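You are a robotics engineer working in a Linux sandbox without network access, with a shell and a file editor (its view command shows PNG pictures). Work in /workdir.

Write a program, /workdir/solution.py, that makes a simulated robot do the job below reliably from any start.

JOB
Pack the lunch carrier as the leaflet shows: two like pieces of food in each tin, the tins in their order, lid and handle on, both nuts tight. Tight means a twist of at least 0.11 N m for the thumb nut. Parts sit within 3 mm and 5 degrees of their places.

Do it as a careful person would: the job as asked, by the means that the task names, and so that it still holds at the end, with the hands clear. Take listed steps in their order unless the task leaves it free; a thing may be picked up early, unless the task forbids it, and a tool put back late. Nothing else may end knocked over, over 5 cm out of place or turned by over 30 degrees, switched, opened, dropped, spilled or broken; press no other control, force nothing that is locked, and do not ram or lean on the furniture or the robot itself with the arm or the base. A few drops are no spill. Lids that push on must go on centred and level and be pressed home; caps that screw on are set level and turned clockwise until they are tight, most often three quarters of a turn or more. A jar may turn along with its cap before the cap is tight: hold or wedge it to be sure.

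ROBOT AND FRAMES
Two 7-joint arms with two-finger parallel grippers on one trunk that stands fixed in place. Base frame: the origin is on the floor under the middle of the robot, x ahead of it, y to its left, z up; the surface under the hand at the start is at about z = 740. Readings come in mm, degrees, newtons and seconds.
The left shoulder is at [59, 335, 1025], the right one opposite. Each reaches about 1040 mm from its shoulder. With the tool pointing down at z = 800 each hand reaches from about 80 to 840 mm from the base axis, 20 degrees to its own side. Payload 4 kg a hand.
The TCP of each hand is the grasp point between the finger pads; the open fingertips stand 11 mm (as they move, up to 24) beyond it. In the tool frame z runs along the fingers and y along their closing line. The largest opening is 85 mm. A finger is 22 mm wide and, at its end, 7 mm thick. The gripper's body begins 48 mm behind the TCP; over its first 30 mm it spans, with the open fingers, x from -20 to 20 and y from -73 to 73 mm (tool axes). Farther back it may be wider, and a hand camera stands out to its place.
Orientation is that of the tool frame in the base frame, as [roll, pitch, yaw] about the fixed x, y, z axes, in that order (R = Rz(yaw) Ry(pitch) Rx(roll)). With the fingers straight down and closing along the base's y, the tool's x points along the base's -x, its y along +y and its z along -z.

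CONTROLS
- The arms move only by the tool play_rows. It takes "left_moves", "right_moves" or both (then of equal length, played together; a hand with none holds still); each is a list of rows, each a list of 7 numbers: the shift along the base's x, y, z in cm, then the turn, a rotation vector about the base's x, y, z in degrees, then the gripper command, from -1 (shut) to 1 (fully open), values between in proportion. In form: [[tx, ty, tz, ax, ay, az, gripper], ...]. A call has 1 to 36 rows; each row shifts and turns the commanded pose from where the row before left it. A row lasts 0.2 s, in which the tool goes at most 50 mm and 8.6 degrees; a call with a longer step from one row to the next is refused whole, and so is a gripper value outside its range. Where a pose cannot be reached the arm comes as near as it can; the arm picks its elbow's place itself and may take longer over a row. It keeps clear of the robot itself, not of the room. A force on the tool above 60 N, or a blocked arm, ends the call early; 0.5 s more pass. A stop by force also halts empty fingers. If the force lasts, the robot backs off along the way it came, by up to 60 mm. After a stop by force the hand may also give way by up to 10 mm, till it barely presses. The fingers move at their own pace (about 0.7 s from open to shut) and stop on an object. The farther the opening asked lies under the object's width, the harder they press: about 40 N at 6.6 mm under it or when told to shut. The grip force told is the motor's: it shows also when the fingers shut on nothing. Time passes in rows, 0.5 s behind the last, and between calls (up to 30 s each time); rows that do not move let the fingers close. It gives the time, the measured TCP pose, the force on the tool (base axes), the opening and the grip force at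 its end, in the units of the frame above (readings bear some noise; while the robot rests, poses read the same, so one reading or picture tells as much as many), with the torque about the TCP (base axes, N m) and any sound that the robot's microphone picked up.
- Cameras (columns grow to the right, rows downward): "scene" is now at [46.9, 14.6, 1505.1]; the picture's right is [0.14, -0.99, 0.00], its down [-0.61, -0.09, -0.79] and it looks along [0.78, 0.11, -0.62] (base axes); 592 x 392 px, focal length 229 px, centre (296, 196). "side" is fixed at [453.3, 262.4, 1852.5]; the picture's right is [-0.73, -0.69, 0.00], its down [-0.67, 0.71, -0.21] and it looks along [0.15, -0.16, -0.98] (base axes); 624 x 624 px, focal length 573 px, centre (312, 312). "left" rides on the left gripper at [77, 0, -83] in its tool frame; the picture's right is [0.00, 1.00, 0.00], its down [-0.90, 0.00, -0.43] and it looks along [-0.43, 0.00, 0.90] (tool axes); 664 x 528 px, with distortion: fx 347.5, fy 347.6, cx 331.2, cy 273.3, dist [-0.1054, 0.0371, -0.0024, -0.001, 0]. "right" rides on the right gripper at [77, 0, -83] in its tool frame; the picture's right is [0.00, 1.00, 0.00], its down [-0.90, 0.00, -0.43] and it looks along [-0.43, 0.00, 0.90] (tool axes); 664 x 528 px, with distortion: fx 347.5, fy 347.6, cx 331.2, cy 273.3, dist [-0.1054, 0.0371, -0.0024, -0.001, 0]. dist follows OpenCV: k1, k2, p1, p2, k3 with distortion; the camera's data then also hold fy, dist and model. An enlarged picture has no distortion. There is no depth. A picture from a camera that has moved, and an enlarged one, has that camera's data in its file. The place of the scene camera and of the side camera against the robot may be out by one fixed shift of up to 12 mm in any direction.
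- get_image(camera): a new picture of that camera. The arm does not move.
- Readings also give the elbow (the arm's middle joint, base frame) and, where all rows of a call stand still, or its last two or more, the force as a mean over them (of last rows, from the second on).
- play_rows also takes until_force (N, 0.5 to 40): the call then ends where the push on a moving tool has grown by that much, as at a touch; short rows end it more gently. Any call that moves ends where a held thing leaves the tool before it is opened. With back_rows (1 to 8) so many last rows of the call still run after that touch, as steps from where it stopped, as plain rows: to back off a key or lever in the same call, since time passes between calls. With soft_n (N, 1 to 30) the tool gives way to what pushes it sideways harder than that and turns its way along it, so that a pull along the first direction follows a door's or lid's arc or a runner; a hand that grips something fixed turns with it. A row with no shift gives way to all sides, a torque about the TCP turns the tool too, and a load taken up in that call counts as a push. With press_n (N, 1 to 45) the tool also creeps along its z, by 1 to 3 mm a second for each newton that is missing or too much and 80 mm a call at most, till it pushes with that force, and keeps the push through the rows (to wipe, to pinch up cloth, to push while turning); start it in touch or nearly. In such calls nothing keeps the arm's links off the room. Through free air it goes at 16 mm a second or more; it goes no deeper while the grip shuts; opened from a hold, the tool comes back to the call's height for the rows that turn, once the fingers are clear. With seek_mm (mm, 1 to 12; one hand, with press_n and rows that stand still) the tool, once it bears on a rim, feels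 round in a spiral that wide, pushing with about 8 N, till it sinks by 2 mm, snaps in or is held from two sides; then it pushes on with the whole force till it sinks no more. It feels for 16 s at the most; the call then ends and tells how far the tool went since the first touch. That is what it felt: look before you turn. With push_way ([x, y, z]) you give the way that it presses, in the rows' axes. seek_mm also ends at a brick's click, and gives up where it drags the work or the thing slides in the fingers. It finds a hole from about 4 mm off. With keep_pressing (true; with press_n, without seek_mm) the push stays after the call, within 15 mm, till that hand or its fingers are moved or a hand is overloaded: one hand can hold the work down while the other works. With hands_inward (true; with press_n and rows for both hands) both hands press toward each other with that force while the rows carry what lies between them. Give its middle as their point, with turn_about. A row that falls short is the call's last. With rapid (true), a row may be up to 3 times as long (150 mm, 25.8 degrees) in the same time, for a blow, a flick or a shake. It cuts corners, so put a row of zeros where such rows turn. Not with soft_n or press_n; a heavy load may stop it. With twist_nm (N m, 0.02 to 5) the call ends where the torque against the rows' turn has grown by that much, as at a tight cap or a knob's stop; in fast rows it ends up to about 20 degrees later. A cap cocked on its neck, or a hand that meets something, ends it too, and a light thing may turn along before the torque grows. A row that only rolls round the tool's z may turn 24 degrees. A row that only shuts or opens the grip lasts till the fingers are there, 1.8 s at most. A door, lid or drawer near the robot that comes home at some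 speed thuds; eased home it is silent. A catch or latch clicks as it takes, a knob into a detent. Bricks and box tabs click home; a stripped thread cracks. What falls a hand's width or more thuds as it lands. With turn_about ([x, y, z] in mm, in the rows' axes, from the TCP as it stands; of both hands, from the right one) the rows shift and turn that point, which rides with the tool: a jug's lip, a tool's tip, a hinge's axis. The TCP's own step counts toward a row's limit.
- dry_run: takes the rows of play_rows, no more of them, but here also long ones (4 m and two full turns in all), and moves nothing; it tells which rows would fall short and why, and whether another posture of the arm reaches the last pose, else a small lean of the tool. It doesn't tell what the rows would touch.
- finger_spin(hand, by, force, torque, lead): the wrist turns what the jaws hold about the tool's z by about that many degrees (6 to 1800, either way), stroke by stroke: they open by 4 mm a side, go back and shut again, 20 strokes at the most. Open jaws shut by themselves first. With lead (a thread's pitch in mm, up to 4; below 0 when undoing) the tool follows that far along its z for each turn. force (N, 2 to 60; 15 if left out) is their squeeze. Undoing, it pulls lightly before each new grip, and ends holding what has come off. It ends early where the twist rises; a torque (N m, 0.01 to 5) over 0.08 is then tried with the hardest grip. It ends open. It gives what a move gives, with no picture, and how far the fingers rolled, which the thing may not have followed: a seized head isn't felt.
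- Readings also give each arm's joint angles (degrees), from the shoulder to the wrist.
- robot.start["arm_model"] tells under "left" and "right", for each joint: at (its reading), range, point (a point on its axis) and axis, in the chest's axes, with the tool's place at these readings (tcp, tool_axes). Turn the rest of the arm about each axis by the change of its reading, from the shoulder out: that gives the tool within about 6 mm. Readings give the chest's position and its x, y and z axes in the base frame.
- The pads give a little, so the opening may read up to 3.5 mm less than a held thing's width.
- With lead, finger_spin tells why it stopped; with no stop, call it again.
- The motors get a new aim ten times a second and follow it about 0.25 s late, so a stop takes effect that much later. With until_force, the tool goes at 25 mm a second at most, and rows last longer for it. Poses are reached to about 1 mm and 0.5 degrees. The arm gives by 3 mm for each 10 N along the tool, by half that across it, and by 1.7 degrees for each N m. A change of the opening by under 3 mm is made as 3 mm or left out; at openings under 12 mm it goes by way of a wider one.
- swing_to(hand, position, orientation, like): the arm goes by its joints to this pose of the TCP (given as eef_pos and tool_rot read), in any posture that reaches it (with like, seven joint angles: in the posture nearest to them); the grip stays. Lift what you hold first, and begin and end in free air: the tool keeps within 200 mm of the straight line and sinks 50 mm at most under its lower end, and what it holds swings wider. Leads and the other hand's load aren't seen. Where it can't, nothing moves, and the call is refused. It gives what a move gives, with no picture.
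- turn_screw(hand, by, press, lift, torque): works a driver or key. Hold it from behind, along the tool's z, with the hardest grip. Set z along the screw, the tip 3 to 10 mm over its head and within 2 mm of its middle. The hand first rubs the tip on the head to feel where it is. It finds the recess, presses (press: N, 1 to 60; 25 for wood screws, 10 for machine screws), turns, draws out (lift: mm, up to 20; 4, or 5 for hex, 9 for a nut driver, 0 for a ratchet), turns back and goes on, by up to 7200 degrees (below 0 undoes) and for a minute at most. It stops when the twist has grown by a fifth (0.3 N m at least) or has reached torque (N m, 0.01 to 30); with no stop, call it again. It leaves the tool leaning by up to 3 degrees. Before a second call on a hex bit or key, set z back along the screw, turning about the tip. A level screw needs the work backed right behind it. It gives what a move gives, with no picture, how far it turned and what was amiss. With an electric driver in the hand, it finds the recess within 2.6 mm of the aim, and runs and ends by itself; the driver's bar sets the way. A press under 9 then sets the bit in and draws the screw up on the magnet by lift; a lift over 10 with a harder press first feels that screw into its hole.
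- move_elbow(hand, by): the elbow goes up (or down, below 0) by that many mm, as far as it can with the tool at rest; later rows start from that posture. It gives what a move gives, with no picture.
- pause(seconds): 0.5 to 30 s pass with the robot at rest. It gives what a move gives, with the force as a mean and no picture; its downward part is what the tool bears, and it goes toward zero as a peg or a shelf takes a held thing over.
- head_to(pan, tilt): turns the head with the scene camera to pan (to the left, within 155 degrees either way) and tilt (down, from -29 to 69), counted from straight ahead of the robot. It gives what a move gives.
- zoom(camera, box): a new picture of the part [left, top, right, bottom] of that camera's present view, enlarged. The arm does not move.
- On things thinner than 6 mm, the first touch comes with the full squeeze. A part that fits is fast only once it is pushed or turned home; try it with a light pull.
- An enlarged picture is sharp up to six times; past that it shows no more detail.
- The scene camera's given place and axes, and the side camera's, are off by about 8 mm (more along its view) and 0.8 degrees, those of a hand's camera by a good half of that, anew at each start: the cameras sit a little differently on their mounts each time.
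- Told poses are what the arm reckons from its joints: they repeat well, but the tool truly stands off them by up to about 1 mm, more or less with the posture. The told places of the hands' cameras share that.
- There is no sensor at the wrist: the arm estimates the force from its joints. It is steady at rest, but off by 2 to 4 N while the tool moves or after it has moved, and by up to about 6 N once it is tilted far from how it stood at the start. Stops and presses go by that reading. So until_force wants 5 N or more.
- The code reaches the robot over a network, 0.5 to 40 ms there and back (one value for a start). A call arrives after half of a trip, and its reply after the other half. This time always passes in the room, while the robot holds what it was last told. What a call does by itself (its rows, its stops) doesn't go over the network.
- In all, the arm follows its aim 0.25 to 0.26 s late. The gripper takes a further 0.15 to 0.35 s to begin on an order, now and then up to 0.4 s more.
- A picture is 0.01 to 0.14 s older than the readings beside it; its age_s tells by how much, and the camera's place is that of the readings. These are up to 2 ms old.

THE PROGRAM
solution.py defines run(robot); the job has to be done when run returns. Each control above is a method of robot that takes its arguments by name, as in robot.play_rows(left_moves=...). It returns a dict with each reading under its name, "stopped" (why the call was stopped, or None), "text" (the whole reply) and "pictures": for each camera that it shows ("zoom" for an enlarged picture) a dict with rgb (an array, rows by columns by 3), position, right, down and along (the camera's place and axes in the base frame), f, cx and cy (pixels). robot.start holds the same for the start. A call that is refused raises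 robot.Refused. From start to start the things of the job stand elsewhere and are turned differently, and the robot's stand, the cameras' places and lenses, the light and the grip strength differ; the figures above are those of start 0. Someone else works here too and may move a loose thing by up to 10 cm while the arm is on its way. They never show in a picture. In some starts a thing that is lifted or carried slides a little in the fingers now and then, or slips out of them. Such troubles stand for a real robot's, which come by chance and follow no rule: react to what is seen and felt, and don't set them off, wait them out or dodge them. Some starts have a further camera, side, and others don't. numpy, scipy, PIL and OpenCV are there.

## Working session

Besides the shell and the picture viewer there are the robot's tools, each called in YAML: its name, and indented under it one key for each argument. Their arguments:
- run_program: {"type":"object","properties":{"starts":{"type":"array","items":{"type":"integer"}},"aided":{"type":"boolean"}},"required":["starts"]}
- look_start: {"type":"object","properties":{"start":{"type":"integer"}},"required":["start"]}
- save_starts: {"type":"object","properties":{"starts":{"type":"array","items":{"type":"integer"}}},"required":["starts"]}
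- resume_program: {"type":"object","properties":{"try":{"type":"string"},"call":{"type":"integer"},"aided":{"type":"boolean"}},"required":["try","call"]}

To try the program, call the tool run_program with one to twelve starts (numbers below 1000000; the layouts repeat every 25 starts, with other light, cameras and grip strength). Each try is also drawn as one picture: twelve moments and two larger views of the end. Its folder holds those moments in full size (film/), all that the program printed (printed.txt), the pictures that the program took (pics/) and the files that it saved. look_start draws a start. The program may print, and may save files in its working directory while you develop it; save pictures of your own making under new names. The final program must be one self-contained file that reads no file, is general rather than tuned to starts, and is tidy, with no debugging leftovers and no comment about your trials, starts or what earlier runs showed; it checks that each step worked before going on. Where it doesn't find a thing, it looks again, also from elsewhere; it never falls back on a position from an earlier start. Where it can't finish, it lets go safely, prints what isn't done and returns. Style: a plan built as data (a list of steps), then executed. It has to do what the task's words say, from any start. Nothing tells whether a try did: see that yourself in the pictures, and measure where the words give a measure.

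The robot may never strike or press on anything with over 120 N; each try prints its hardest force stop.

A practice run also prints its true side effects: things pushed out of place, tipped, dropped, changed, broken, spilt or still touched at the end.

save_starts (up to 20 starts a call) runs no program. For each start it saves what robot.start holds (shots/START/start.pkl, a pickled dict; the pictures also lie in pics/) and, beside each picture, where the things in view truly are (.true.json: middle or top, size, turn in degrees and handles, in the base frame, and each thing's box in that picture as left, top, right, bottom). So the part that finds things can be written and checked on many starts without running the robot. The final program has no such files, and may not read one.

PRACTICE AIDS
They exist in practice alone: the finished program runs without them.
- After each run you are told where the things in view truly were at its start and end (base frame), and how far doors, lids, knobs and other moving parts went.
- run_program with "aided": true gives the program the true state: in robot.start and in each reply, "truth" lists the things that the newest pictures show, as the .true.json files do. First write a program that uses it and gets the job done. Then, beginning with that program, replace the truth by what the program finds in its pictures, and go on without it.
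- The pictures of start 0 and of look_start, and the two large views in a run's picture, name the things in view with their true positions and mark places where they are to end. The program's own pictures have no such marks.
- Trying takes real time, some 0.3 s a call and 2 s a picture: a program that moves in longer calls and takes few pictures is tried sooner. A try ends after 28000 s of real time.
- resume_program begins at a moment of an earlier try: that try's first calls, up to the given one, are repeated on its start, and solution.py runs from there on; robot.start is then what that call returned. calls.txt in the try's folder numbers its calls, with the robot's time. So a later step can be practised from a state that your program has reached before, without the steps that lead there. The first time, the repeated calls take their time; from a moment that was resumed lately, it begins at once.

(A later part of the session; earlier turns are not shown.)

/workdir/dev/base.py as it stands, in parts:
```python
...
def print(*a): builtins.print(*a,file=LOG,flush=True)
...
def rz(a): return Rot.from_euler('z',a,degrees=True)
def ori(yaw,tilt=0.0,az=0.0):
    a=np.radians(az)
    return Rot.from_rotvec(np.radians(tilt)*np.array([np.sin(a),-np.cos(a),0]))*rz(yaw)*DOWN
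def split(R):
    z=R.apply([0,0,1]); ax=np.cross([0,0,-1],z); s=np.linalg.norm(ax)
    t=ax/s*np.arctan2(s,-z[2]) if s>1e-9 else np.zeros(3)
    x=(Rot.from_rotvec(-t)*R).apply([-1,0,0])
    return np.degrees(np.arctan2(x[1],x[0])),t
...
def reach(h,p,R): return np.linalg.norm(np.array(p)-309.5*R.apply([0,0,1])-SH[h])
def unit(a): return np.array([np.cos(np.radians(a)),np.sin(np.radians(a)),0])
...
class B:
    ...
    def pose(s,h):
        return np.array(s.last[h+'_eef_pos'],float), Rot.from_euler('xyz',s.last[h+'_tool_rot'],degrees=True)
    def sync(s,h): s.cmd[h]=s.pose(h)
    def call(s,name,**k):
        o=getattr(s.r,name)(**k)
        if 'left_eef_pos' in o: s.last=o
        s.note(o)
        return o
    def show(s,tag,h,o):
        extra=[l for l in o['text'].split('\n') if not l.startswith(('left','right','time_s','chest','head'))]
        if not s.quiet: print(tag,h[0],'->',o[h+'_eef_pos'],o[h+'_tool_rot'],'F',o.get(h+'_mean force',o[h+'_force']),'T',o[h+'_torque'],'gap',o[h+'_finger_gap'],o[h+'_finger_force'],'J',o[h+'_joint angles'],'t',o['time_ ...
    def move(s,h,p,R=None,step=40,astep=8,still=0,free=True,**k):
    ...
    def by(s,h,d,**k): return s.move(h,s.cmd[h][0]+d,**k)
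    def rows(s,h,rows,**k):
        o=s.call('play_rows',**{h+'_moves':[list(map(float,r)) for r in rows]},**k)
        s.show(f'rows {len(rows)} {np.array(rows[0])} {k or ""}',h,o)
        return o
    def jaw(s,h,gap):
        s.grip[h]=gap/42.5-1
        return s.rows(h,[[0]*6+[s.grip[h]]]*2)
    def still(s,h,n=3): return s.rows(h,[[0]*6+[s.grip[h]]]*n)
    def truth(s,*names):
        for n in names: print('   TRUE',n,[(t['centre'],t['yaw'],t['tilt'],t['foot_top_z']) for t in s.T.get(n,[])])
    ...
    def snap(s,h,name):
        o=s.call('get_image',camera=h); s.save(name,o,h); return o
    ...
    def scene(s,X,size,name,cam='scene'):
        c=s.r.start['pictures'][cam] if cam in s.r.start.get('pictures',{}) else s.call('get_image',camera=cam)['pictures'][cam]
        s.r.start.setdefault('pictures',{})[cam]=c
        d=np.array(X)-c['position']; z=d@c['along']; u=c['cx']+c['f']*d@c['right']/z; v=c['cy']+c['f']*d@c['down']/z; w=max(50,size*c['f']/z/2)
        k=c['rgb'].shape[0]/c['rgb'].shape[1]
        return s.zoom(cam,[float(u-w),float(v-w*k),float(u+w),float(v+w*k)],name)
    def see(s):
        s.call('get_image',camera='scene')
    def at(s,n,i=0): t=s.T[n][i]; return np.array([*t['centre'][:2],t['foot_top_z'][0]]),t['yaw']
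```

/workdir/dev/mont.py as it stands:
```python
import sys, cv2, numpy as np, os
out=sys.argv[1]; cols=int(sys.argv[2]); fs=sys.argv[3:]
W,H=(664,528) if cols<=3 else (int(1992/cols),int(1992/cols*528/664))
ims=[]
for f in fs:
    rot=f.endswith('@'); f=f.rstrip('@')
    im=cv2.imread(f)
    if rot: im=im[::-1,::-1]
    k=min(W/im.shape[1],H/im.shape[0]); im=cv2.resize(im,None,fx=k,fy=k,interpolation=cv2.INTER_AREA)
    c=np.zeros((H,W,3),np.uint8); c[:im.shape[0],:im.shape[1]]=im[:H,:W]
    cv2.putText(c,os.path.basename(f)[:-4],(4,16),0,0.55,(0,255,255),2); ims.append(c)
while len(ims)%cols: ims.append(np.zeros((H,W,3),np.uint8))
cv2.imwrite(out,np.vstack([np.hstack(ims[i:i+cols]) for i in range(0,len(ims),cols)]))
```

View /workdir/dev/m1.png

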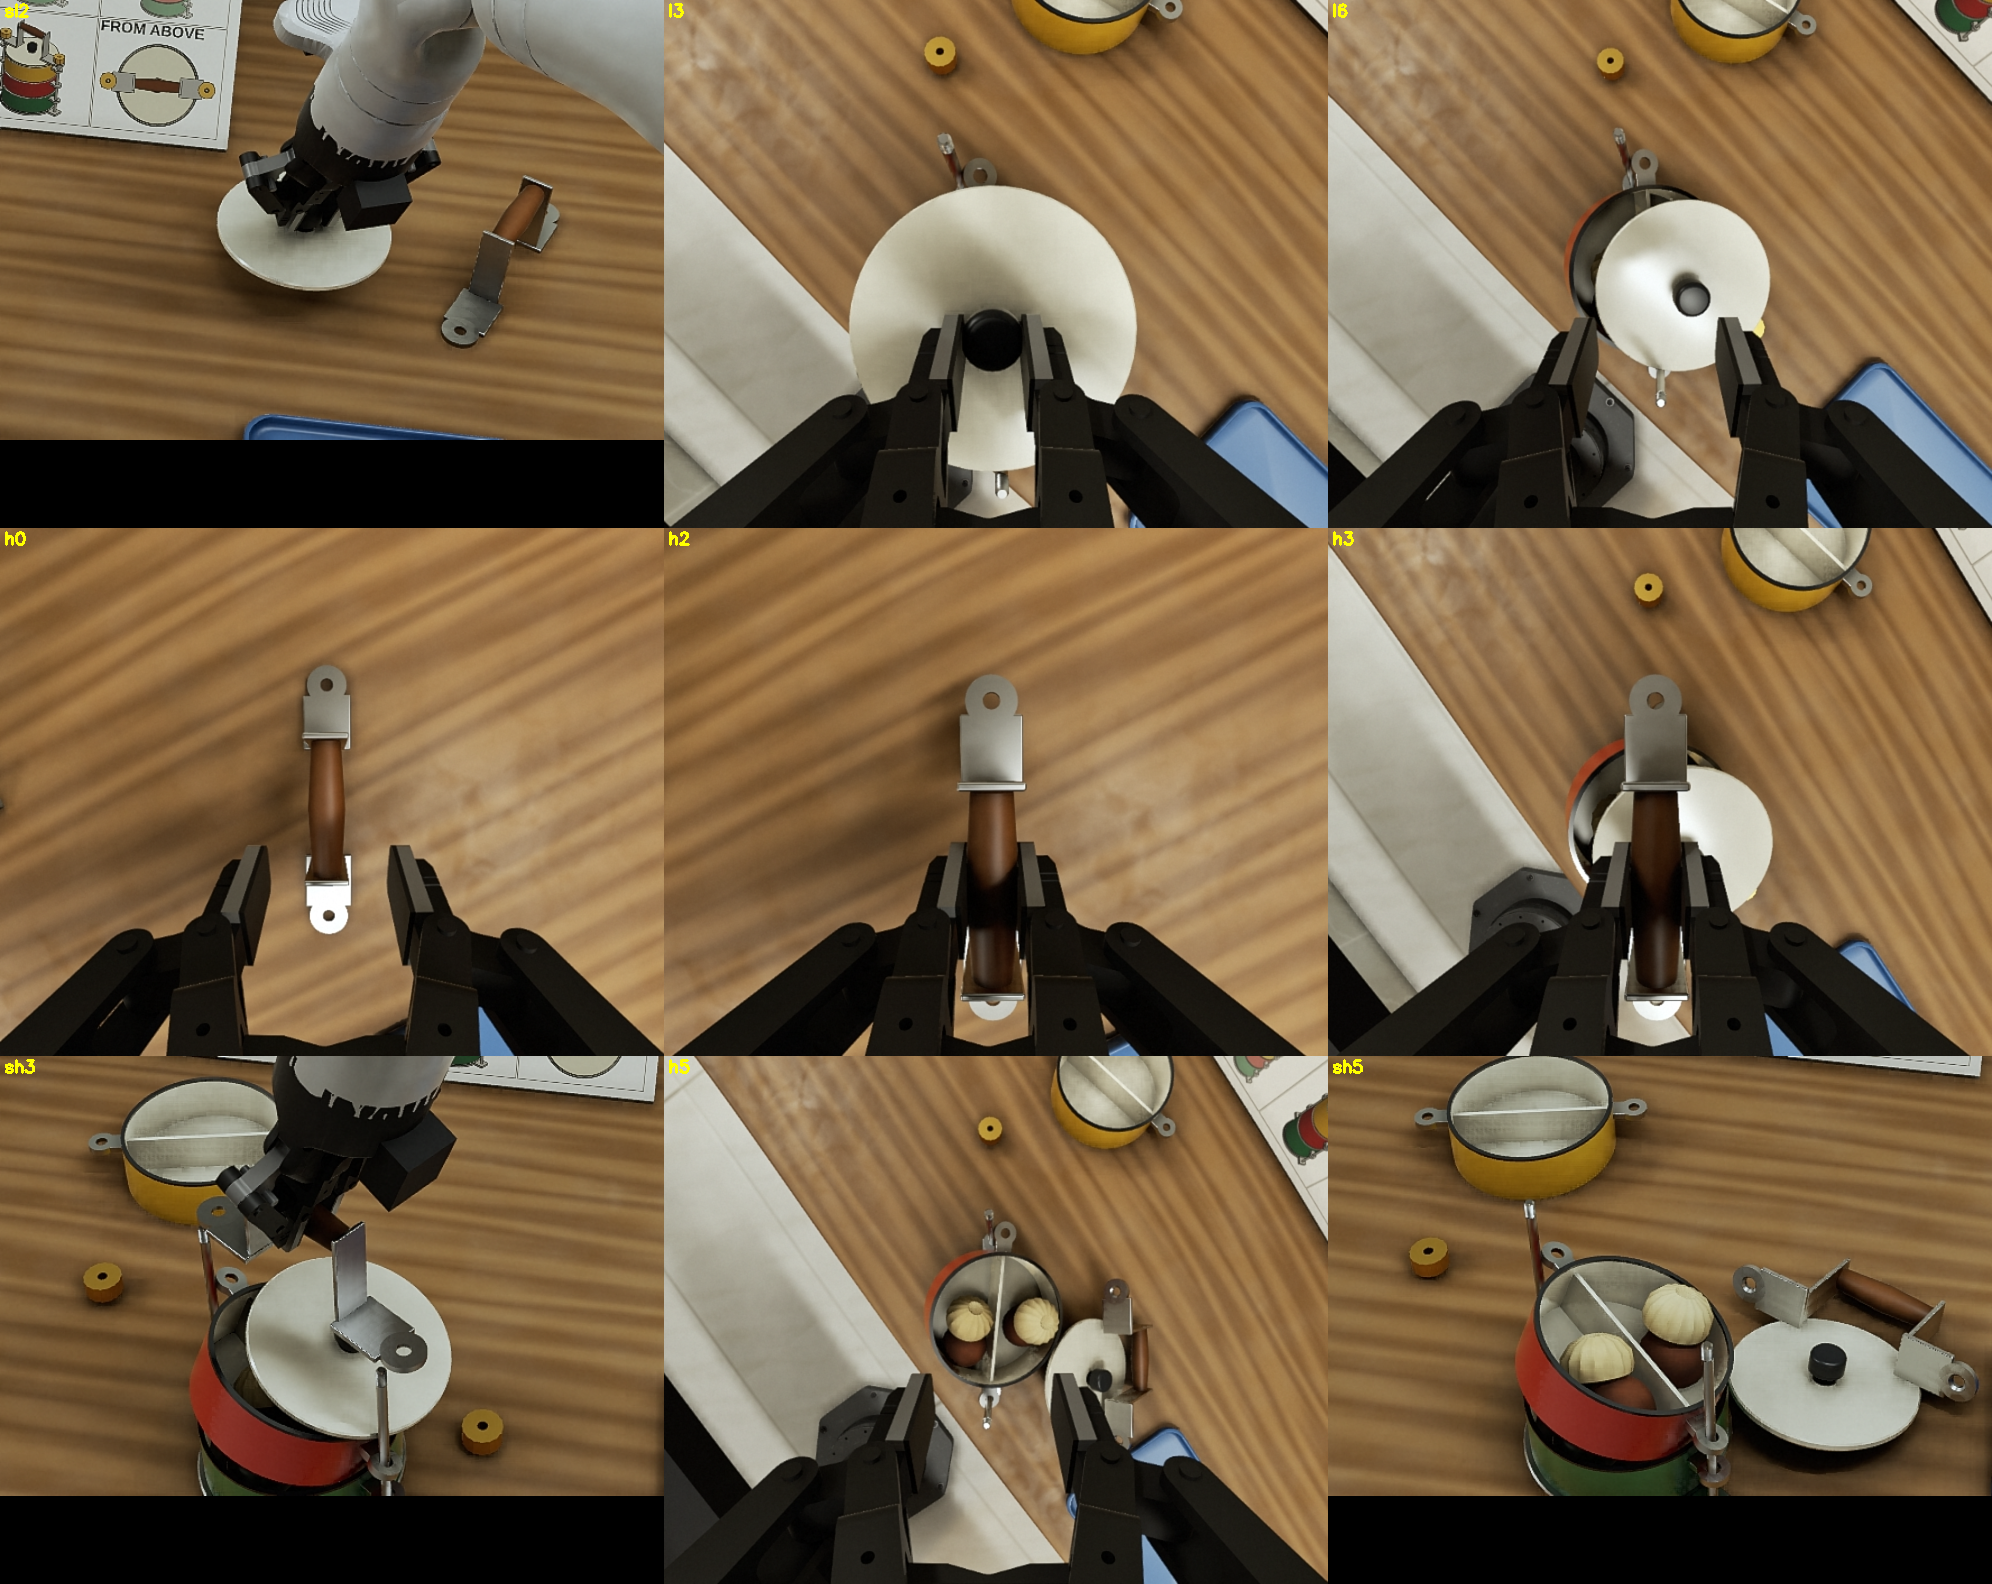

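```bash
cd /workdir; cat > dev/stack.py <<'E'

def stack(b):
    b.quiet=True
    for h,y in(('left',330),('right',-300)):
        o=b.call('swing_to',hand=h,position=[520,y,1000],orientation=[180,0,0],like=[0,25,0,85,0,70,0]); b.sync(h)
    def thread(l,name,dz,lim,force=8):
        b.see(); F,FY=b.at('carrier frame')
        for k in range(6):
            b.snap(l,name[:3]+'0'); X,y=b.at(name); e=(FY-y+90)%180-90; p,R=b.pose(l); g=F*[1,1,0]+rz(e).apply(p-X); R=rz(e+[0,.4,-.4,0,.8,-.8][k])*R
            b.move(l,g+[0,0,886.5-dz+15],R); b.move(l,g+[0,0,886.5-dz+4],R,still=2)
            o=b.move(l,g+[0,0,886.5-dz-8],step=2,until_force=5)
            if not o['stopped']: break
            print('missed',name); b.by(l,[0,0,12])
        b.move(l,g+[0,0,lim-8],step=5,until_force=force); b.snap(l,name[:3]+'2'); b.truth(name)
    def tin(name,yaw,floor,slide=None):
        l='left'; b.see(); G,y=b.at(name); y=y+180*np.round((yaw-y)/180); F,FY=b.at('carrier frame'); FY%=180
        g=G+58.5*unit(y+90); b.move(l,g+[0,0,200],ori(y)) if reach(l,g+[0,0,200],ori(y))<720 else b.move(l,g+[-40,0,100],ori(y)); b.jaw(l,30); b.move(l,g+[0,0,80]); b.move(l,g+[0,0,36],step=20); b.jaw(l,0)
        b.by(l,[-10,0,30]); b.move(l,[560,380,940]); g=F*[1,1,0]+58.5*unit(FY+90)
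        b.move(l,g+[0,0,930],ori(FY),still=2); thread(l,name,28,floor)
        if slide is not None: b.move(l,b.pose(l)[0]+slide,step=8,still=2)
        b.jaw(l,20); p=b.pose(l)[0]; b.move(l,[p[0],p[1],930]); b.move(l,[450,450,1000],ori(180))
    tin('green tin',105,747,[-105,70,0]); tin('red tin',19,787); tin('yellow tin',102,827)
    h='right'; b.see(); F,FY=b.at('carrier frame'); F[2]=0; FY%=180
    L=np.array([827,-78,740.]); R=ori(200,25,20)
    b.move(h,L+[0,0,110],R); b.jaw(h,50); b.move(h,L+[-8,-3,38],step=15); b.jaw(h,0); b.by(h,[0,0,40],still=2); b.snap(h,'l2')
    p,R=b.pose(h); d=rz(25).apply(p-b.at('carrier lid')[0]); R=rz(25)*R; b.quiet=False
    b.move(h,[720,-50,950]); b.move(h,F+d+[0,0,905],R); b.move(h,F+d+[0,0,875],step=10,still=2); b.snap(h,'l3'); b.truth('carrier lid')
    b.move(h,F+d+[0,0,850],step=2,until_force=6); b.still(h); b.snap(h,'l4'); b.truth('carrier lid')
    b.by(h,[0,0,-4],step=1,free=False); b.still(h);  b.snap(h,'l5'); b.truth('carrier lid')
    b.jaw(h,45); b.by(h,[-15,-15,70]); b.snap(h,'l6'); b.truth('carrier lid'); b.scene(F+[0,0,880],220,'sl6'); b.quiet=True
    H=np.array([854,-225,740.]); R=ori(152,22,-28)
    b.move(h,[700,-150,950]); b.move(h,H+[0,0,52]-R.apply([0,0,70]),R); b.move(h,H+[0,0,52]-R.apply([0,0,8]),step=15); b.jaw(h,0)
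    b.by(h,[-10,0,40],still=2); b.snap(h,'h2')
    X,y=b.at('carrier handle'); e=(FY-y)%180; p,R=b.pose(h); d=rz(e).apply(p-X); R=rz(e)*R
    b.move(h,[700,-150,990]); b.move(h,F+d+[0,0,920],R,still=2); thread(h,'carrier handle',0,871)
    b.jaw(h,45); b.by(h,[0,0,70]); b.snap(h,'h5'); b.move(h,[520,-250,1000],ori(180)); b.scene(F+[0,0,880],220,'sh5'); b.truth('carrier handle','carrier lid','carrier frame'); b.quiet=False
E
cat dev/base.py dev/stack.py > solution.py; cat >> solution.py <<'E'

def run(robot):
    b=B(robot); stack(b); h='left'
    F,FY=b.at('carrier frame'); F[2]=0; FY%=180
    N=np.array([706,338,740.]); R=ori(FY)
    b.move(h,N+[0,0,120],R); b.jaw(h,45); b.snap(h,'n0'); b.move(h,N+[0,0,26],step=15); b.jaw(h,22); b.by(h,[0,0,30],still=2); b.snap(h,'n1'); b.truth('thumb nut')
    b.move(h,N+[-60,0,230]); X=F+75*unit(FY); R=ori(FY+180)
    b.move(h,X+[0,0,950],R,still=2); b.snap(h,'n2'); b.truth('thumb nut');b.move(h,X+[0,0,918],R,still=2); b.snap(h,'n3'); b.truth('thumb nut')
    b.move(h,X+[0,0,890],step=1.5,until_force=5); b.still(h); b.snap(h,'n4'); b.truth('thumb nut'); b.scene(X+[0,0,900],200,'sn4')
E
```

```text
(no output)
```

run_program:
  starts: [0]
  aided: true

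```text
start 0: the program ran to its end; ended at 186 s after 123 calls; force stops 0; side effects: lc nut0 is still touched; picture: runs/015_start0/film.png
truly, at the start (base frame, mm): carrier frame middle [735.0, 100.0, 813.0], turned -90.0 degrees; green tin middle [587.0, 306.0, 760.0], turned -75.0 degrees; stuffed vine leaf middle [575.0, -245.0, 755.0], turned -10.0 degrees; stuffed vine leaf middle [645.0, -95.0, 755.0], turned 30.0 degrees; red tin middle [618.0, 531.0, 760.0], turned 19.0 degrees; kibbeh dome middle [575.0, -95.0, 757.0], turned -90.0 degrees; kibbeh dome middle [645.0, -170.0, 757.0], turned 70.0 degrees; yellow tin middle [836.0, 301.0, 760.0], turned -78.0 degrees; semolina biscuit middle [575.0, -170.0, 755.0], turned -50.0 degrees; semolina biscuit middle [645.0, -245.0, 755.0], turned 110.0 degrees; carrier lid middle [827.0, -78.0, 754.0], turned 79.0 degrees; carrier handle middle [854.0, -225.0, 771.0], turned -28.0 degrees; thumb nut middle [706.0, 338.0, 748.0], turned -123.0 degrees; thumb nut middle [619.0, 68.0, 748.0], turned -17.0 degrees; blue platter middle [610.0, -170.0, 746.0], turned -90.0 degrees
truly, at the end (base frame, mm): carrier frame middle [631.0, 168.0, 813.0], turned -91.0 degrees; green tin middle [630.0, 169.0, 767.0], turned -91.0 degrees; stuffed vine leaf middle [575.0, -245.0, 755.0], turned -10.0 degrees; stuffed vine leaf middle [645.0, -95.0, 755.0], turned 30.0 degrees; red tin middle [631.0, 168.0, 807.0], turned 90.0 degrees; kibbeh dome middle [575.0, -95.0, 757.0], turned -90.0 degrees; kibbeh dome middle [645.0, -170.0, 757.0], turned 70.0 degrees; yellow tin middle [631.0, 168.0, 847.0], turned -90.0 degrees; semolina biscuit middle [575.0, -170.0, 755.0], turned -50.0 degrees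; semolina biscuit middle [645.0, -245.0, 755.0], turned 110.0 degrees; carrier lid middle [632.0, 169.0, 875.0], turned 105.0 degrees; carrier handle middle [630.0, 169.0, 902.0], turned 89.0 degrees; thumb nut middle [631.0, 243.0, 889.0], turned 69.0 degrees; thumb nut middle [619.0, 68.0, 748.0], turned -16.0 degrees; blue platter middle [610.0, -170.0, 746.0], turned -90.0 degrees; carrier leaflet middle [1056.0, 184.0, 873.0], turned -91.0 degrees
```

```bash
cd /workdir/runs/015_start0; sed -E 's/J \[[^]]*\]//; s/T \[[^]]*\]//; s/\[ *0\. +0\. +0\. +0\. +0\. +0\. +//' log.txt | cut -c1-170 | awk '/^rows|TRUE|stopped|missed/ || /until/'; tail -1 calls.txt; python3 ../../dev/mont.py ../../dev/m1.png 3 sl6.png h5.png sh5.png n2.png n4.png sn4.png
```

```text
   TRUE green tin [([734.0, 100.0, 767.0], -90.0, 0, [747.0, 787.0])]
   TRUE red tin [([631.0, 168.0, 807.0], 91.0, 0, [787.0, 828.0])]
   TRUE yellow tin [([632.0, 167.0, 847.0], -90.0, 0, [827.0, 867.0])]
   TRUE carrier lid [([631.0, 167.0, 890.0], 105.0, 0, [875.0, 904.0])]
move [624.92 162.07 887.9 ] r635 {'until_force': 6} r -> [625.3, 162.7, 898.8] [-179.9, -25.1, 45.2] F [-1.1, 0.2, -1.0]  gap 22.6 39.6  t 126.0 stopped in row 11 (right 
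rows 3 -1.]  r -> [625.4, 162.8, 898.8] [-179.9, -25.1, 45.2] F [-1.08, 0.19, -1.24]  gap 22.6 40.2  t 127.1  
   TRUE carrier lid [([632.0, 168.0, 875.0], 105.0, 0, [861.0, 890.0])]
rows 3 -1.]  r -> [625.4, 162.9, 898.8] [-179.9, -25.2, 45.2] F [-2.04, -0.67, 3.35]  gap 22.6 39.8  t 129.6  
   TRUE carrier lid [([632.0, 168.0, 875.0], 105.0, 0, [861.0, 890.0])]
rows 2 0.06]  r -> [625.4, 162.8, 898.8] [-179.9, -25.1, 45.2] F [-0.76, 0.6, -1.13]  gap 45.6 0.1  t 131.3  
   TRUE carrier lid [([632.0, 168.0, 875.0], 105.0, 0, [861.0, 890.0])]
missed carrier handle
   TRUE carrier handle [([633.0, 166.0, 912.0], 91.0, 9, [872.0, 952.0])]
   TRUE carrier handle [([630.0, 168.0, 902.0], 90.0, 0, [871.0, 933.0])]
   TRUE carrier lid [([632.0, 168.0, 875.0], 105.0, 0, [861.0, 890.0])]
   TRUE carrier frame [([631.0, 168.0, 813.0], -90.0, 0, [740.0, 886.0])]
rows 2 0.06]  l -> [705.4, 338.2, 860.1] [179.8, 0.1, -89.8] F [0.29, -0.01, -1.5]  gap 44.9 0.1  t 169.1  
rows 2 -0.48]  l -> [706.4, 338.3, 766.6] [-179.8, 0.1, -90.3] F [1.24, -1.25, -0.38]  gap 24.6 18.4  t 172.3  
   TRUE thumb nut [([706.0, 337.0, 778.0], -122.0, 0, [769.0, 786.0]), ([619.0, 68.0, 748.0], -16.0, 0, [740.0, 756.0])]
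   TRUE thumb nut [([631.0, 245.0, 932.0], 57.0, 1, [924.0, 940.0]), ([619.0, 68.0, 748.0], -16.0, 0, [740.0, 756.0])]
   TRUE thumb nut [([631.0, 243.0, 900.0], 69.0, 1, [891.0, 908.0]), ([619.0, 68.0, 748.0], -16.0, 0, [740.0, 756.0])]
move [631. 243. 890.] r603 {'until_force': 5} l -> [631.7, 242.7, 907.6] [-179.8, 0.0, 90.2] F [1.2, -1.2, -0.2]  gap 23.0 38.7  t 185.3 stopped in row 12 (left hand): th
rows 3 -0.48]  l -> [631.5, 242.7, 907.6] [180.0, -0.1, 90.2] F [1.39, -1.1, 0.05]  gap 23.0 37.7  t 186.4  
   TRUE thumb nut [([631.0, 243.0, 889.0], 69.0, 0, [881.0, 897.0]), ([619.0, 68.0, 748.0], -16.0, 0, [740.0, 756.0])]
123 186.5 s zoom
```

View /workdir/dev/m1.png

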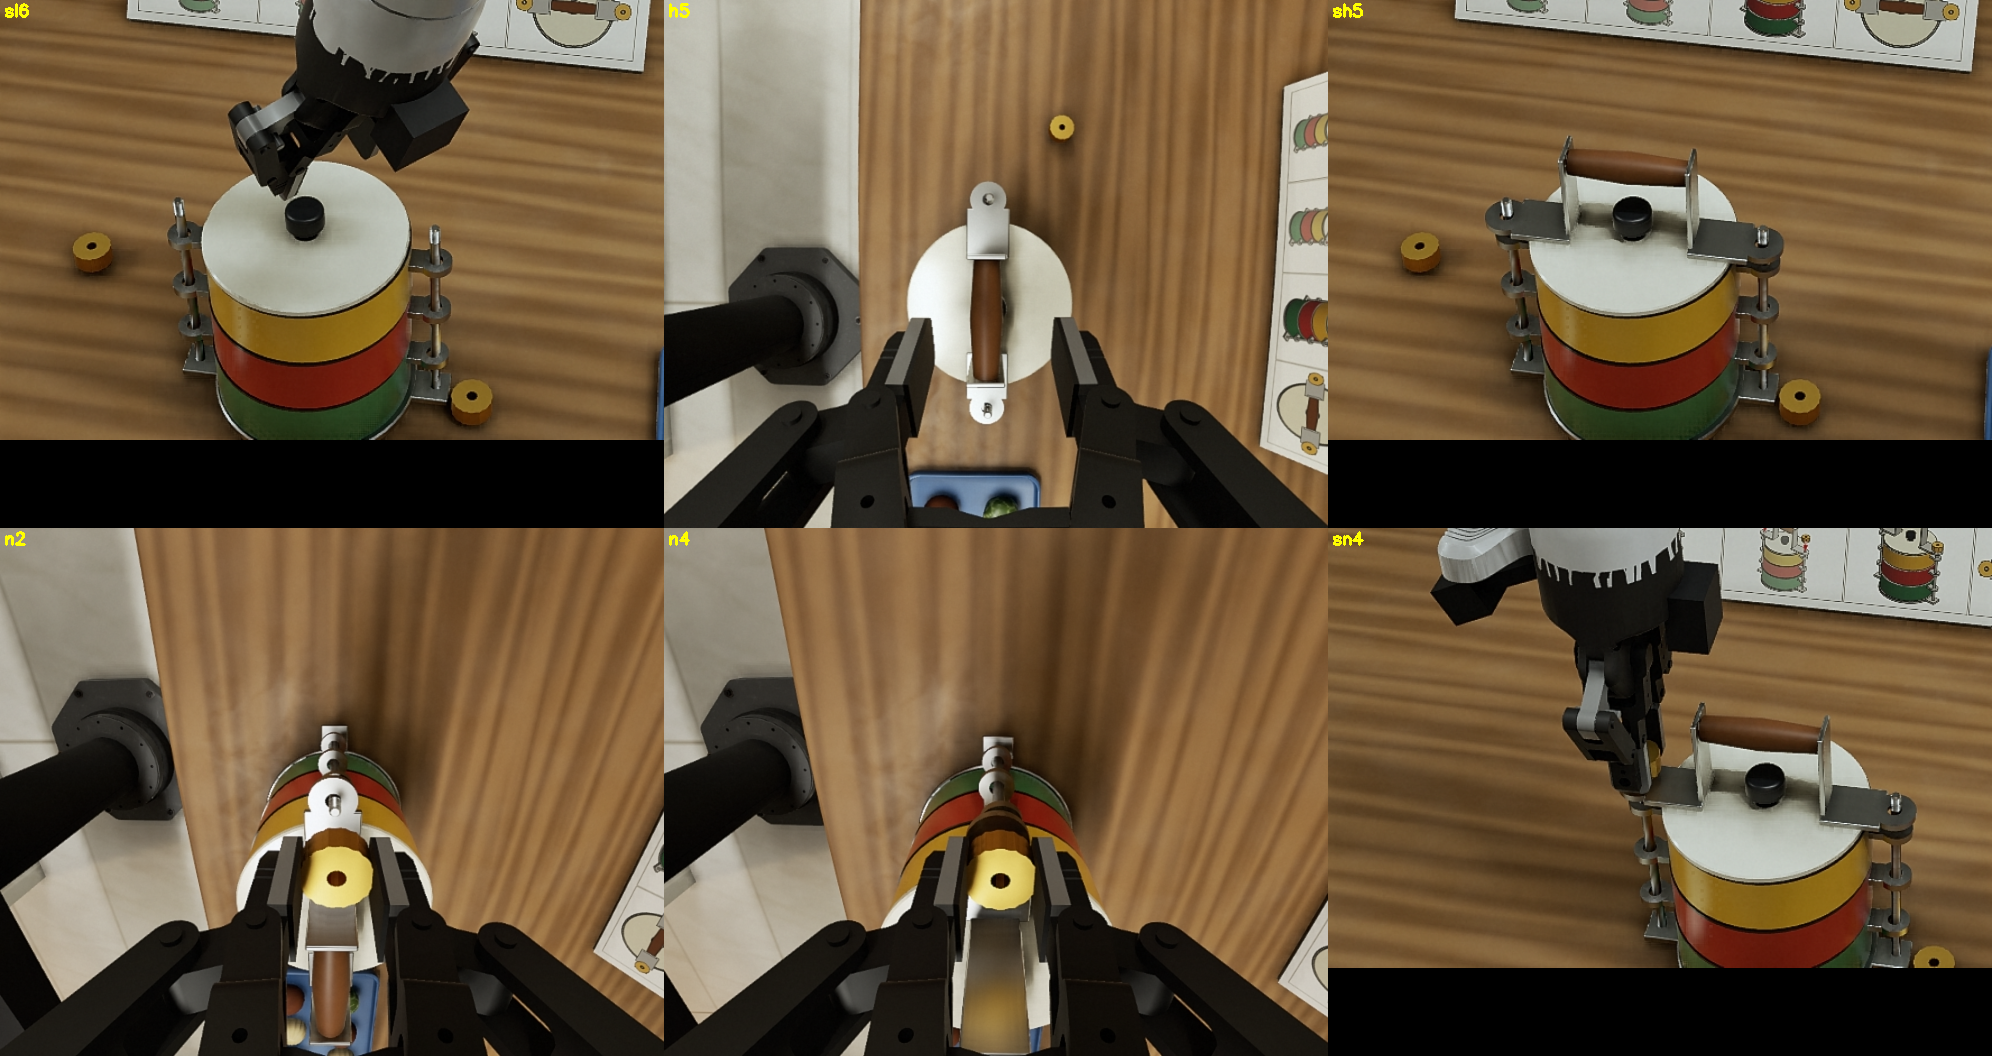

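```bash
cd /workdir; cat dev/base.py > solution.py; cat >> solution.py <<'E'

def run(robot):
    b=B(robot,{'left':22/42.5-1,'right':45/42.5-1}); h='left'
    b.snap(h,'n0'); b.truth('thumb nut')
    p,R=b.pose(h)
    b.move(h,p,rz(-40)*R); b.snap(h,'n1'); b.truth('thumb nut')
    b.jaw(h,34); b.move(h,p,rz(40)*R); b.snap(h,'n2'); b.truth('thumb nut'); b.scene(p,200,'sn2')
    o=b.call('finger_spin',hand=h,by=80,force=15,lead=1); b.show('spin',h,o); b.snap(h,'n3'); b.truth('thumb nut'); b.scene(p,200,'sn3')
    o=b.call('finger_spin',hand=h,by=360,force=15,lead=1,torque=0.15); b.show('spin',h,o); b.snap(h,'n4'); b.truth('thumb nut','carrier frame'); b.scene(p,200,'sn4')
    o=b.call('finger_spin',hand=h,by=1800,force=15,lead=1,torque=0.15); b.show('spin',h,o); b.snap(h,'n5'); b.truth('thumb nut','carrier frame'); b.scene(p,200,'sn5')
E
```

```text
(no output)
```

resume_program:
  try: "015_start0"
  call: 123
  aided: true

```text
start 0: the program ran to its end; ended at 236 s after 17 calls; force stops 0; side effects: lc handle is still touched; picture: runs/016_start0/film.png
truly, at the start (base frame, mm): carrier frame middle [735.0, 100.0, 813.0], turned -90.0 degrees; green tin middle [587.0, 306.0, 760.0], turned -75.0 degrees; stuffed vine leaf middle [575.0, -245.0, 755.0], turned -10.0 degrees; stuffed vine leaf middle [645.0, -95.0, 755.0], turned 30.0 degrees; red tin middle [618.0, 531.0, 760.0], turned 19.0 degrees; kibbeh dome middle [575.0, -95.0, 757.0], turned -90.0 degrees; kibbeh dome middle [645.0, -170.0, 757.0], turned 70.0 degrees; yellow tin middle [836.0, 301.0, 760.0], turned -78.0 degrees; semolina biscuit middle [575.0, -170.0, 755.0], turned -50.0 degrees; semolina biscuit middle [645.0, -245.0, 755.0], turned 110.0 degrees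; carrier lid middle [827.0, -78.0, 754.0], turned 79.0 degrees; carrier handle middle [854.0, -225.0, 771.0], turned -28.0 degrees; thumb nut middle [706.0, 338.0, 748.0], turned -123.0 degrees; thumb nut middle [619.0, 68.0, 748.0], turned -17.0 degrees; blue platter middle [610.0, -170.0, 746.0], turned -90.0 degrees
truly, at the end (base frame, mm): carrier frame middle [626.0, 167.0, 813.0], turned -93.0 degrees; green tin middle [625.0, 168.0, 767.0], turned -93.0 degrees; stuffed vine leaf middle [575.0, -245.0, 755.0], turned -10.0 degrees; stuffed vine leaf middle [645.0, -95.0, 755.0], turned 30.0 degrees; red tin middle [626.0, 168.0, 807.0], turned 87.0 degrees; kibbeh dome middle [575.0, -95.0, 757.0], turned -90.0 degrees; kibbeh dome middle [645.0, -170.0, 757.0], turned 70.0 degrees; yellow tin middle [627.0, 167.0, 847.0], turned -93.0 degrees; semolina biscuit middle [575.0, -170.0, 755.0], turned -50.0 degrees; semolina biscuit middle [645.0, -245.0, 755.0], turned 110.0 degrees; carrier lid middle [627.0, 168.0, 875.0], turned 102.0 degrees; carrier handle middle [619.0, 168.0, 904.0], turned 87.0 degrees; thumb nut middle [630.0, 242.0, 888.0], turned -152.0 degrees; thumb nut middle [619.0, 68.0, 748.0], turned -16.0 degrees; blue platter middle [610.0, -170.0, 746.0], turned -90.0 degrees; carrier leaflet middle [1056.0, 184.0, 873.0], turned -91.0 degrees
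```

```bash
cd /workdir/runs/016_start0; sed -E 's/\[ *0\. +0\. +0\. +0\. +0\. +0\. +//' log.txt | cut -c1-570; tail -1 calls.txt; python3 ../../dev/mont.py ../../dev/m1.png 3 sn2.png sn3.png sn5.png
```

```text
   TRUE thumb nut [([631.0, 243.0, 889.0], 69.0, 0, [881.0, 897.0]), ([619.0, 68.0, 748.0], -16.0, 0, [740.0, 756.0])]
move [631.2 242.6 907.4] r609  l -> [631.3, 242.7, 907.3] [-179.9, 0.2, 50.0] F [-0.2, -1.0, -1.7] T [0.01, 0.06, 0.02] gap 23.0 38.6 J [13.8, 43.0, 10.5, 69.0, -7.8, 68.9, -53.3] t 188.2  
   TRUE thumb nut [([631.0, 243.0, 889.0], 28.0, 0, [881.0, 897.0]), ([619.0, 68.0, 748.0], -16.0, 0, [740.0, 756.0])]
rows 2 -0.2]  l -> [631.4, 243.0, 907.3] [-179.9, 0.2, 50.0] F [0.01, -0.64, -1.36] T [0.02, 0.06, 0.01] gap 34.3 0.1 J [13.8, 43.0, 10.5, 68.9, -7.8, 68.9, -53.2] t 189.6  
move [631.2 242.6 907.4] r609  l -> [631.7, 243.0, 906.9] [179.8, -0.3, 130.4] F [-0.1, 0.8, -1.6] T [-0.19, -0.08, -0.05] gap 34.3 0.0 J [23.7, 44.8, 30.1, 69.7, -21.6, 70.9, -124.3] t 192.4  
   TRUE thumb nut [([631.0, 243.0, 889.0], 28.0, 0, [881.0, 897.0]), ([619.0, 68.0, 748.0], -16.0, 0, [740.0, 756.0])]
spin l -> [631.9, 243.0, 907.6] [179.9, -0.2, 50.1] F [-0.98, 0.82, -1.42] T [-0.23, -0.11, 0.04] gap 37.1 0.1 J [14.0, 42.8, 10.7, 69.3, -7.7, 68.4, -53.4] t 199.9  ['fingers rolled: 80.0', 'strokes: 2']
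   TRUE thumb nut [([632.0, 243.0, 888.0], -53.0, 0, [880.0, 896.0]), ([619.0, 68.0, 748.0], -16.0, 0, [740.0, 756.0])]
spin l -> [632.5, 243.4, 908.8] [179.8, 0.7, 9.4] F [0.82, 0.07, 0.09] T [-0.14, -0.01, -0.01] gap 36.3 0.1 J [8.7, 43.3, 0.8, 67.6, -1.0, 69.7, -17.1] t 223.6 the twist at the wrist rose to the torque asked for ['fingers rolled: 87.0', 'strokes: 4', 'stopped: the twist at the wrist rose to the torque asked for']
   TRUE thumb nut [([631.0, 243.0, 888.0], -149.0, 0, [880.0, 896.0]), ([619.0, 68.0, 748.0], -16.0, 0, [740.0, 756.0])]
   TRUE carrier frame [([628.0, 168.0, 813.0], -92.0, 0, [740.0, 886.0])]
spin l -> [633.9, 242.5, 909.7] [179.8, 1.0, 6.1] F [-0.24, -0.45, -1.43] T [-0.06, 0.06, 0.06] gap 35.1 0.0 J [8.3, 43.7, 0.0, 66.8, -0.5, 70.4, -14.2] t 235.5 the twist at the wrist rose to the torque asked for ['fingers rolled: 2.0', 'strokes: 2', 'stopped: the twist at the wrist rose to the torque asked for']
   TRUE thumb nut [([630.0, 242.0, 888.0], -152.0, 0, [880.0, 896.0]), ([619.0, 68.0, 748.0], -16.0, 0, [740.0, 756.0])]
   TRUE carrier frame [([626.0, 167.0, 813.0], -93.0, 0, [740.0, 886.0])]
140 235.5 s zoom
```

View /workdir/dev/m1.png

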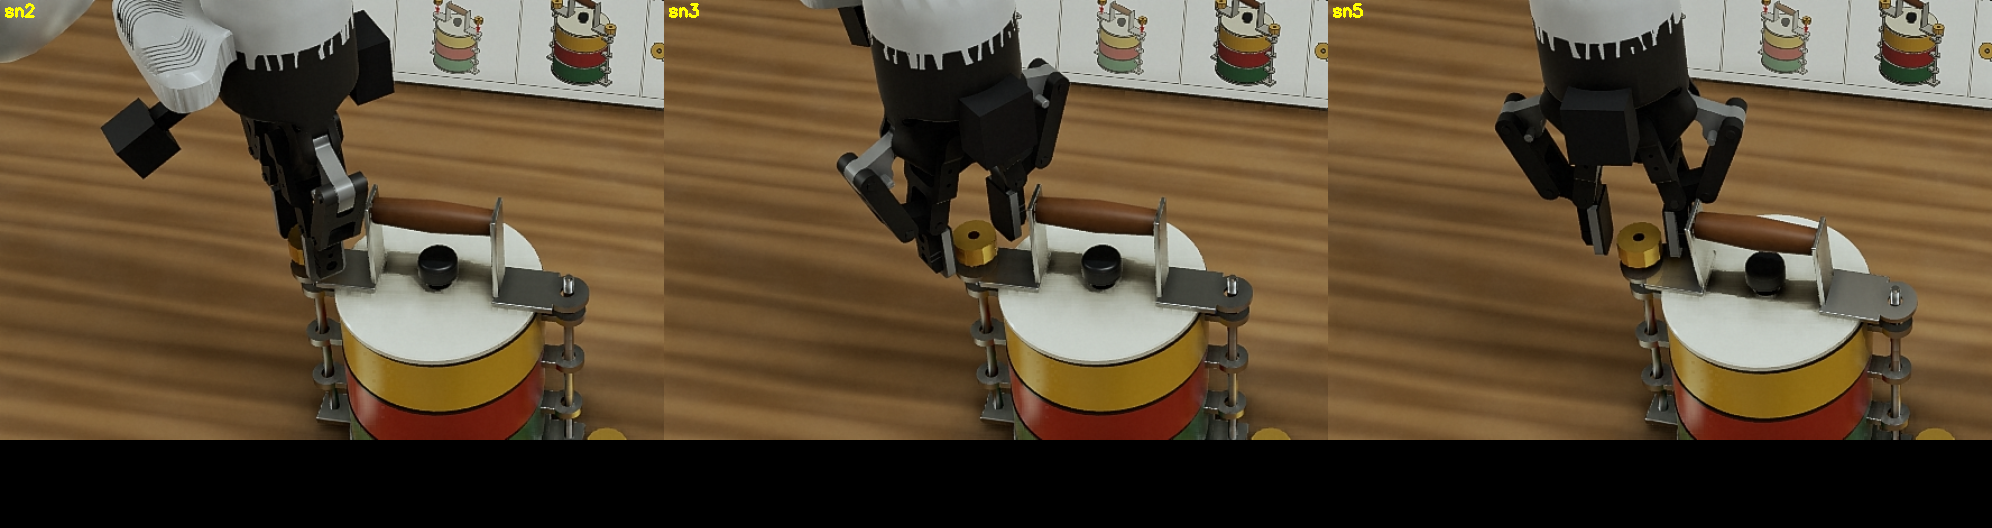

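```bash
cd /workdir; cat dev/base.py > solution.py; cat >> solution.py <<'E'

def run(robot):
    b=B(robot,{'left':22/42.5-1,'right':45/42.5-1}); h='left'; b.quiet=True
    p,R=b.pose(h)
    def tz(o): return o['left_torque'][2]
    b.move(h,p,rz(-40)*R)
    for k in range(30):
        b.jaw(h,34); b.move(h,p,rz(40)*R,astep=16); o0=b.jaw(h,21)
        o=b.rows(h,[[0,0,0,0,0,-8,b.grip[h]]]*10,twist_nm=0.15)
        b.snap(h,'n%d'%k); t=max(b.T['thumb nut'],key=lambda t:t['centre'][2])
        print(k,t['centre'],t['yaw'],t['foot_top_z'],'T',tz(o0),tz(o),'F',o['left_force'],o['left_finger_gap'],o['left_finger_force'],o['left_tool_rot'],o['time_s'],(o['stopped'] or '')[:90],o['text'].count('heard'))
        p=p-[0,0,80/360]
        if o['stopped']:
            for j in range(12):
                o=b.rows(h,[[0,0,0,0,0,-3,b.grip[h]]]+[[0]*6+[b.grip[h]]]*2); b.snap(h,'m%d'%j); t=max(b.T['thumb nut'],key=lambda t:t['centre'][2])
                print('   ',t['yaw'],t['foot_top_z'],b.T['carrier frame'][0]['yaw'],b.T['carrier handle'][0]['yaw'],o['left_torque'],o['left_force'],o['left_tool_rot'],[l for l in o['text'].split('\n') if 'heard' in l])
            break
    b.jaw(h,34); b.by(h,[0,0,60]); b.scene(p,200,'sn5')
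E
```

```text
(no output)
```

resume_program:
  try: "015_start0"
  call: 123
  aided: true

```text
start 0: the program ran to its end; ended at 232 s after 49 calls; force stops 0; side effects: none; picture: runs/017_start0/film.png
truly, at the start (base frame, mm): carrier frame middle [735.0, 100.0, 813.0], turned -90.0 degrees; green tin middle [587.0, 306.0, 760.0], turned -75.0 degrees; stuffed vine leaf middle [575.0, -245.0, 755.0], turned -10.0 degrees; stuffed vine leaf middle [645.0, -95.0, 755.0], turned 30.0 degrees; red tin middle [618.0, 531.0, 760.0], turned 19.0 degrees; kibbeh dome middle [575.0, -95.0, 757.0], turned -90.0 degrees; kibbeh dome middle [645.0, -170.0, 757.0], turned 70.0 degrees; yellow tin middle [836.0, 301.0, 760.0], turned -78.0 degrees; semolina biscuit middle [575.0, -170.0, 755.0], turned -50.0 degrees; semolina biscuit middle [645.0, -245.0, 755.0], turned 110.0 degrees; carrier lid middle [827.0, -78.0, 754.0], turned 79.0 degrees; carrier handle middle [854.0, -225.0, 771.0], turned -28.0 degrees; thumb nut middle [706.0, 338.0, 748.0], turned -123.0 degrees; thumb nut middle [619.0, 68.0, 748.0], turned -17.0 degrees; blue platter middle [610.0, -170.0, 746.0], turned -90.0 degrees
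truly, at the end (base frame, mm): carrier frame middle [631.0, 168.0, 813.0], turned -90.0 degrees; green tin middle [630.0, 169.0, 767.0], turned -90.0 degrees; stuffed vine leaf middle [575.0, -245.0, 755.0], turned -10.0 degrees; stuffed vine leaf middle [645.0, -95.0, 755.0], turned 30.0 degrees; red tin middle [630.0, 169.0, 807.0], turned 90.0 degrees; kibbeh dome middle [575.0, -95.0, 757.0], turned -90.0 degrees; kibbeh dome middle [645.0, -170.0, 757.0], turned 70.0 degrees; yellow tin middle [631.0, 168.0, 847.0], turned -90.0 degrees; semolina biscuit middle [575.0, -170.0, 755.0], turned -50.0 degrees; semolina biscuit middle [645.0, -245.0, 755.0], turned 110.0 degrees; carrier lid middle [631.0, 169.0, 875.0], turned 105.0 degrees; carrier handle middle [630.0, 169.0, 902.0], turned 90.0 degrees; thumb nut middle [631.0, 243.0, 888.0], turned 100.0 degrees; thumb nut middle [619.0, 68.0, 748.0], turned -16.0 degrees; blue platter middle [610.0, -170.0, 746.0], turned -90.0 degrees; carrier leaflet middle [1056.0, 184.0, 873.0], turned -91.0 degrees
```

```bash
cd /workdir/runs/017_start0; cat log.txt | cut -c1-270; ls; cat printed.txt | tail
```

```text
0 [631.0, 243.0, 889.0] -52.0 [880.0, 897.0] T 0.0 -0.01 F [1.1, 0.1, -2.3] 24.6 17.9 [179.8, -0.1, 50.1] 195.4  0
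1 [631.0, 243.0, 888.0] -132.0 [880.0, 896.0] T 0.02 -0.04 F [-2.6, 0.2, 0.1] 25.0 19.1 [-179.9, -0.4, 50.1] 202.6  0
2 [631.0, 243.0, 888.0] 148.0 [880.0, 896.0] T 0.07 -0.06 F [0.6, 0.4, 0.5] 25.0 18.6 [179.8, -0.1, 50.4] 209.3  0
3 [631.0, 243.0, 888.0] 136.0 [880.0, 896.0] T -0.08 -0.04 F [-0.4, 0.5, -0.4] 23.0 16.3 [-180.0, -0.2, 112.8] 215.1 stopped in row 3 (left hand): the torque grew by the amount asked; the commanded pose is n 0
    133.0 [880.0, 896.0] -90.0 90.0 [-0.16, 0.07, -0.11] [-0.1, 0.6, -0.9] [-180.0, -0.2, 109.6] []
    130.0 [880.0, 896.0] -90.0 90.0 [-0.12, 0.15, -0.05] [1.1, 0.5, -1.9] [180.0, -0.2, 106.8] []
    127.0 [880.0, 896.0] -90.0 90.0 [-0.24, 0.18, -0.13] [0.6, 0.6, -0.2] [-180.0, -0.2, 103.7] []
    124.0 [880.0, 896.0] -90.0 90.0 [-0.23, 0.11, 0.0] [0.1, 0.1, -1.8] [-180.0, -0.2, 100.8] []
    121.0 [880.0, 896.0] -90.0 90.0 [-0.09, 0.05, 0.01] [-0.5, 0.0, -0.5] [-180.0, -0.2, 97.5] []
    118.0 [880.0, 896.0] -90.0 90.0 [-0.11, 0.07, 0.06] [-0.1, 0.4, -1.5] [-180.0, -0.2, 94.9] []
    115.0 [880.0, 896.0] -90.0 90.0 [-0.17, 0.02, 0.05] [-0.1, 0.5, 0.1] [-180.0, -0.2, 91.6] []
    112.0 [880.0, 896.0] -90.0 90.0 [-0.11, -0.15, 0.01] [-0.8, 0.4, -0.6] [-180.0, -0.2, 88.7] []
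    109.0 [880.0, 896.0] -90.0 90.0 [0.02, 0.0, -0.03] [-0.1, -0.7, -1.5] [180.0, -0.2, 85.7] []
    106.0 [880.0, 896.0] -90.0 90.0 [-0.15, 0.12, -0.04] [0.1, 0.9, -1.0] [180.0, -0.2, 82.8] []
    103.0 [880.0, 896.0] -90.0 90.0 [-0.2, 0.06, -0.11] [-0.1, 0.7, -1.1] [180.0, -0.2, 79.7] []
    100.0 [880.0, 896.0] -90.0 90.0 [-0.03, 0.17, -0.09] [1.0, 0.6, -1.3] [-180.0, -0.2, 76.8] []
calls.txt
film
film.png
log.txt
m0.pkl
m0.png
m1.pkl
m1.png
m10.pkl
m10.png
m11.pkl
m11.png
m2.pkl
m2.png
m3.pkl
m3.png
m4.pkl
m4.png
m5.pkl
m5.png
m6.pkl
m6.png
m7.pkl
m7.png
m8.pkl
m8.png
m9.pkl
m9.png
n0.pkl
n0.png
n1.pkl
n1.png
n2.pkl
n2.png
n3.pkl
n3.png
pics
printed.txt
sn5.pkl
sn5.png
solution.py
```

```bash
cd /workdir; cat dev/base.py > solution.py; cat >> solution.py <<'E'

def run(robot):
    b=B(robot,{'left':22/42.5-1,'right':45/42.5-1}); h='left'; b.quiet=True
    p,R=b.pose(h)
    def tz(o): return o['left_torque'][2]
    b.move(h,p,rz(-40)*R)
    for k in range(40):
        b.jaw(h,34); b.move(h,p,rz(40)*R,astep=8); o0=b.jaw(h,21)
        o=b.rows(h,[[0,0,0,0,0,-8,b.grip[h]]]*10,twist_nm=0.28)
        b.snap(h,'n%d'%k); t=max(b.T['thumb nut'],key=lambda t:t['centre'][2])
        print(k,t['centre'],t['yaw'],t['foot_top_z'],b.T['carrier frame'][0]['yaw'],'T',tz(o0),tz(o),'F',o['left_force'],o['left_finger_gap'],o['left_finger_force'],o['left_tool_rot'][2],o['time_s'],(o['stopped'] or '')[:30],o['text'].count('heard'))
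        p=p-[0,0,80/360]
        if o['stopped']:
            b.jaw(h,34); b.move(h,p,rz(40)*R,astep=8); o0=b.jaw(h,21)
            for j in range(16):
                o=b.rows(h,[[0,0,0,0,0,-4,b.grip[h]]]+[[0]*6+[b.grip[h]]]*2); b.snap(h,'m'); t=max(b.T['thumb nut'],key=lambda t:t['centre'][2])
                print('   ',t['yaw'],t['foot_top_z'],b.T['carrier frame'][0]['yaw'],b.T['carrier handle'][0]['yaw'],o['left_torque'],o['left_force'],o['left_tool_rot'][2],o['left_finger_gap'],o['left_finger_force'],[l for l in o['text'].split('\n') if 'heard' in l])
            break
    b.jaw(h,34); b.by(h,[0,0,60]); b.scene(p,200,'sn5')
E
```

```text
(no output)
```

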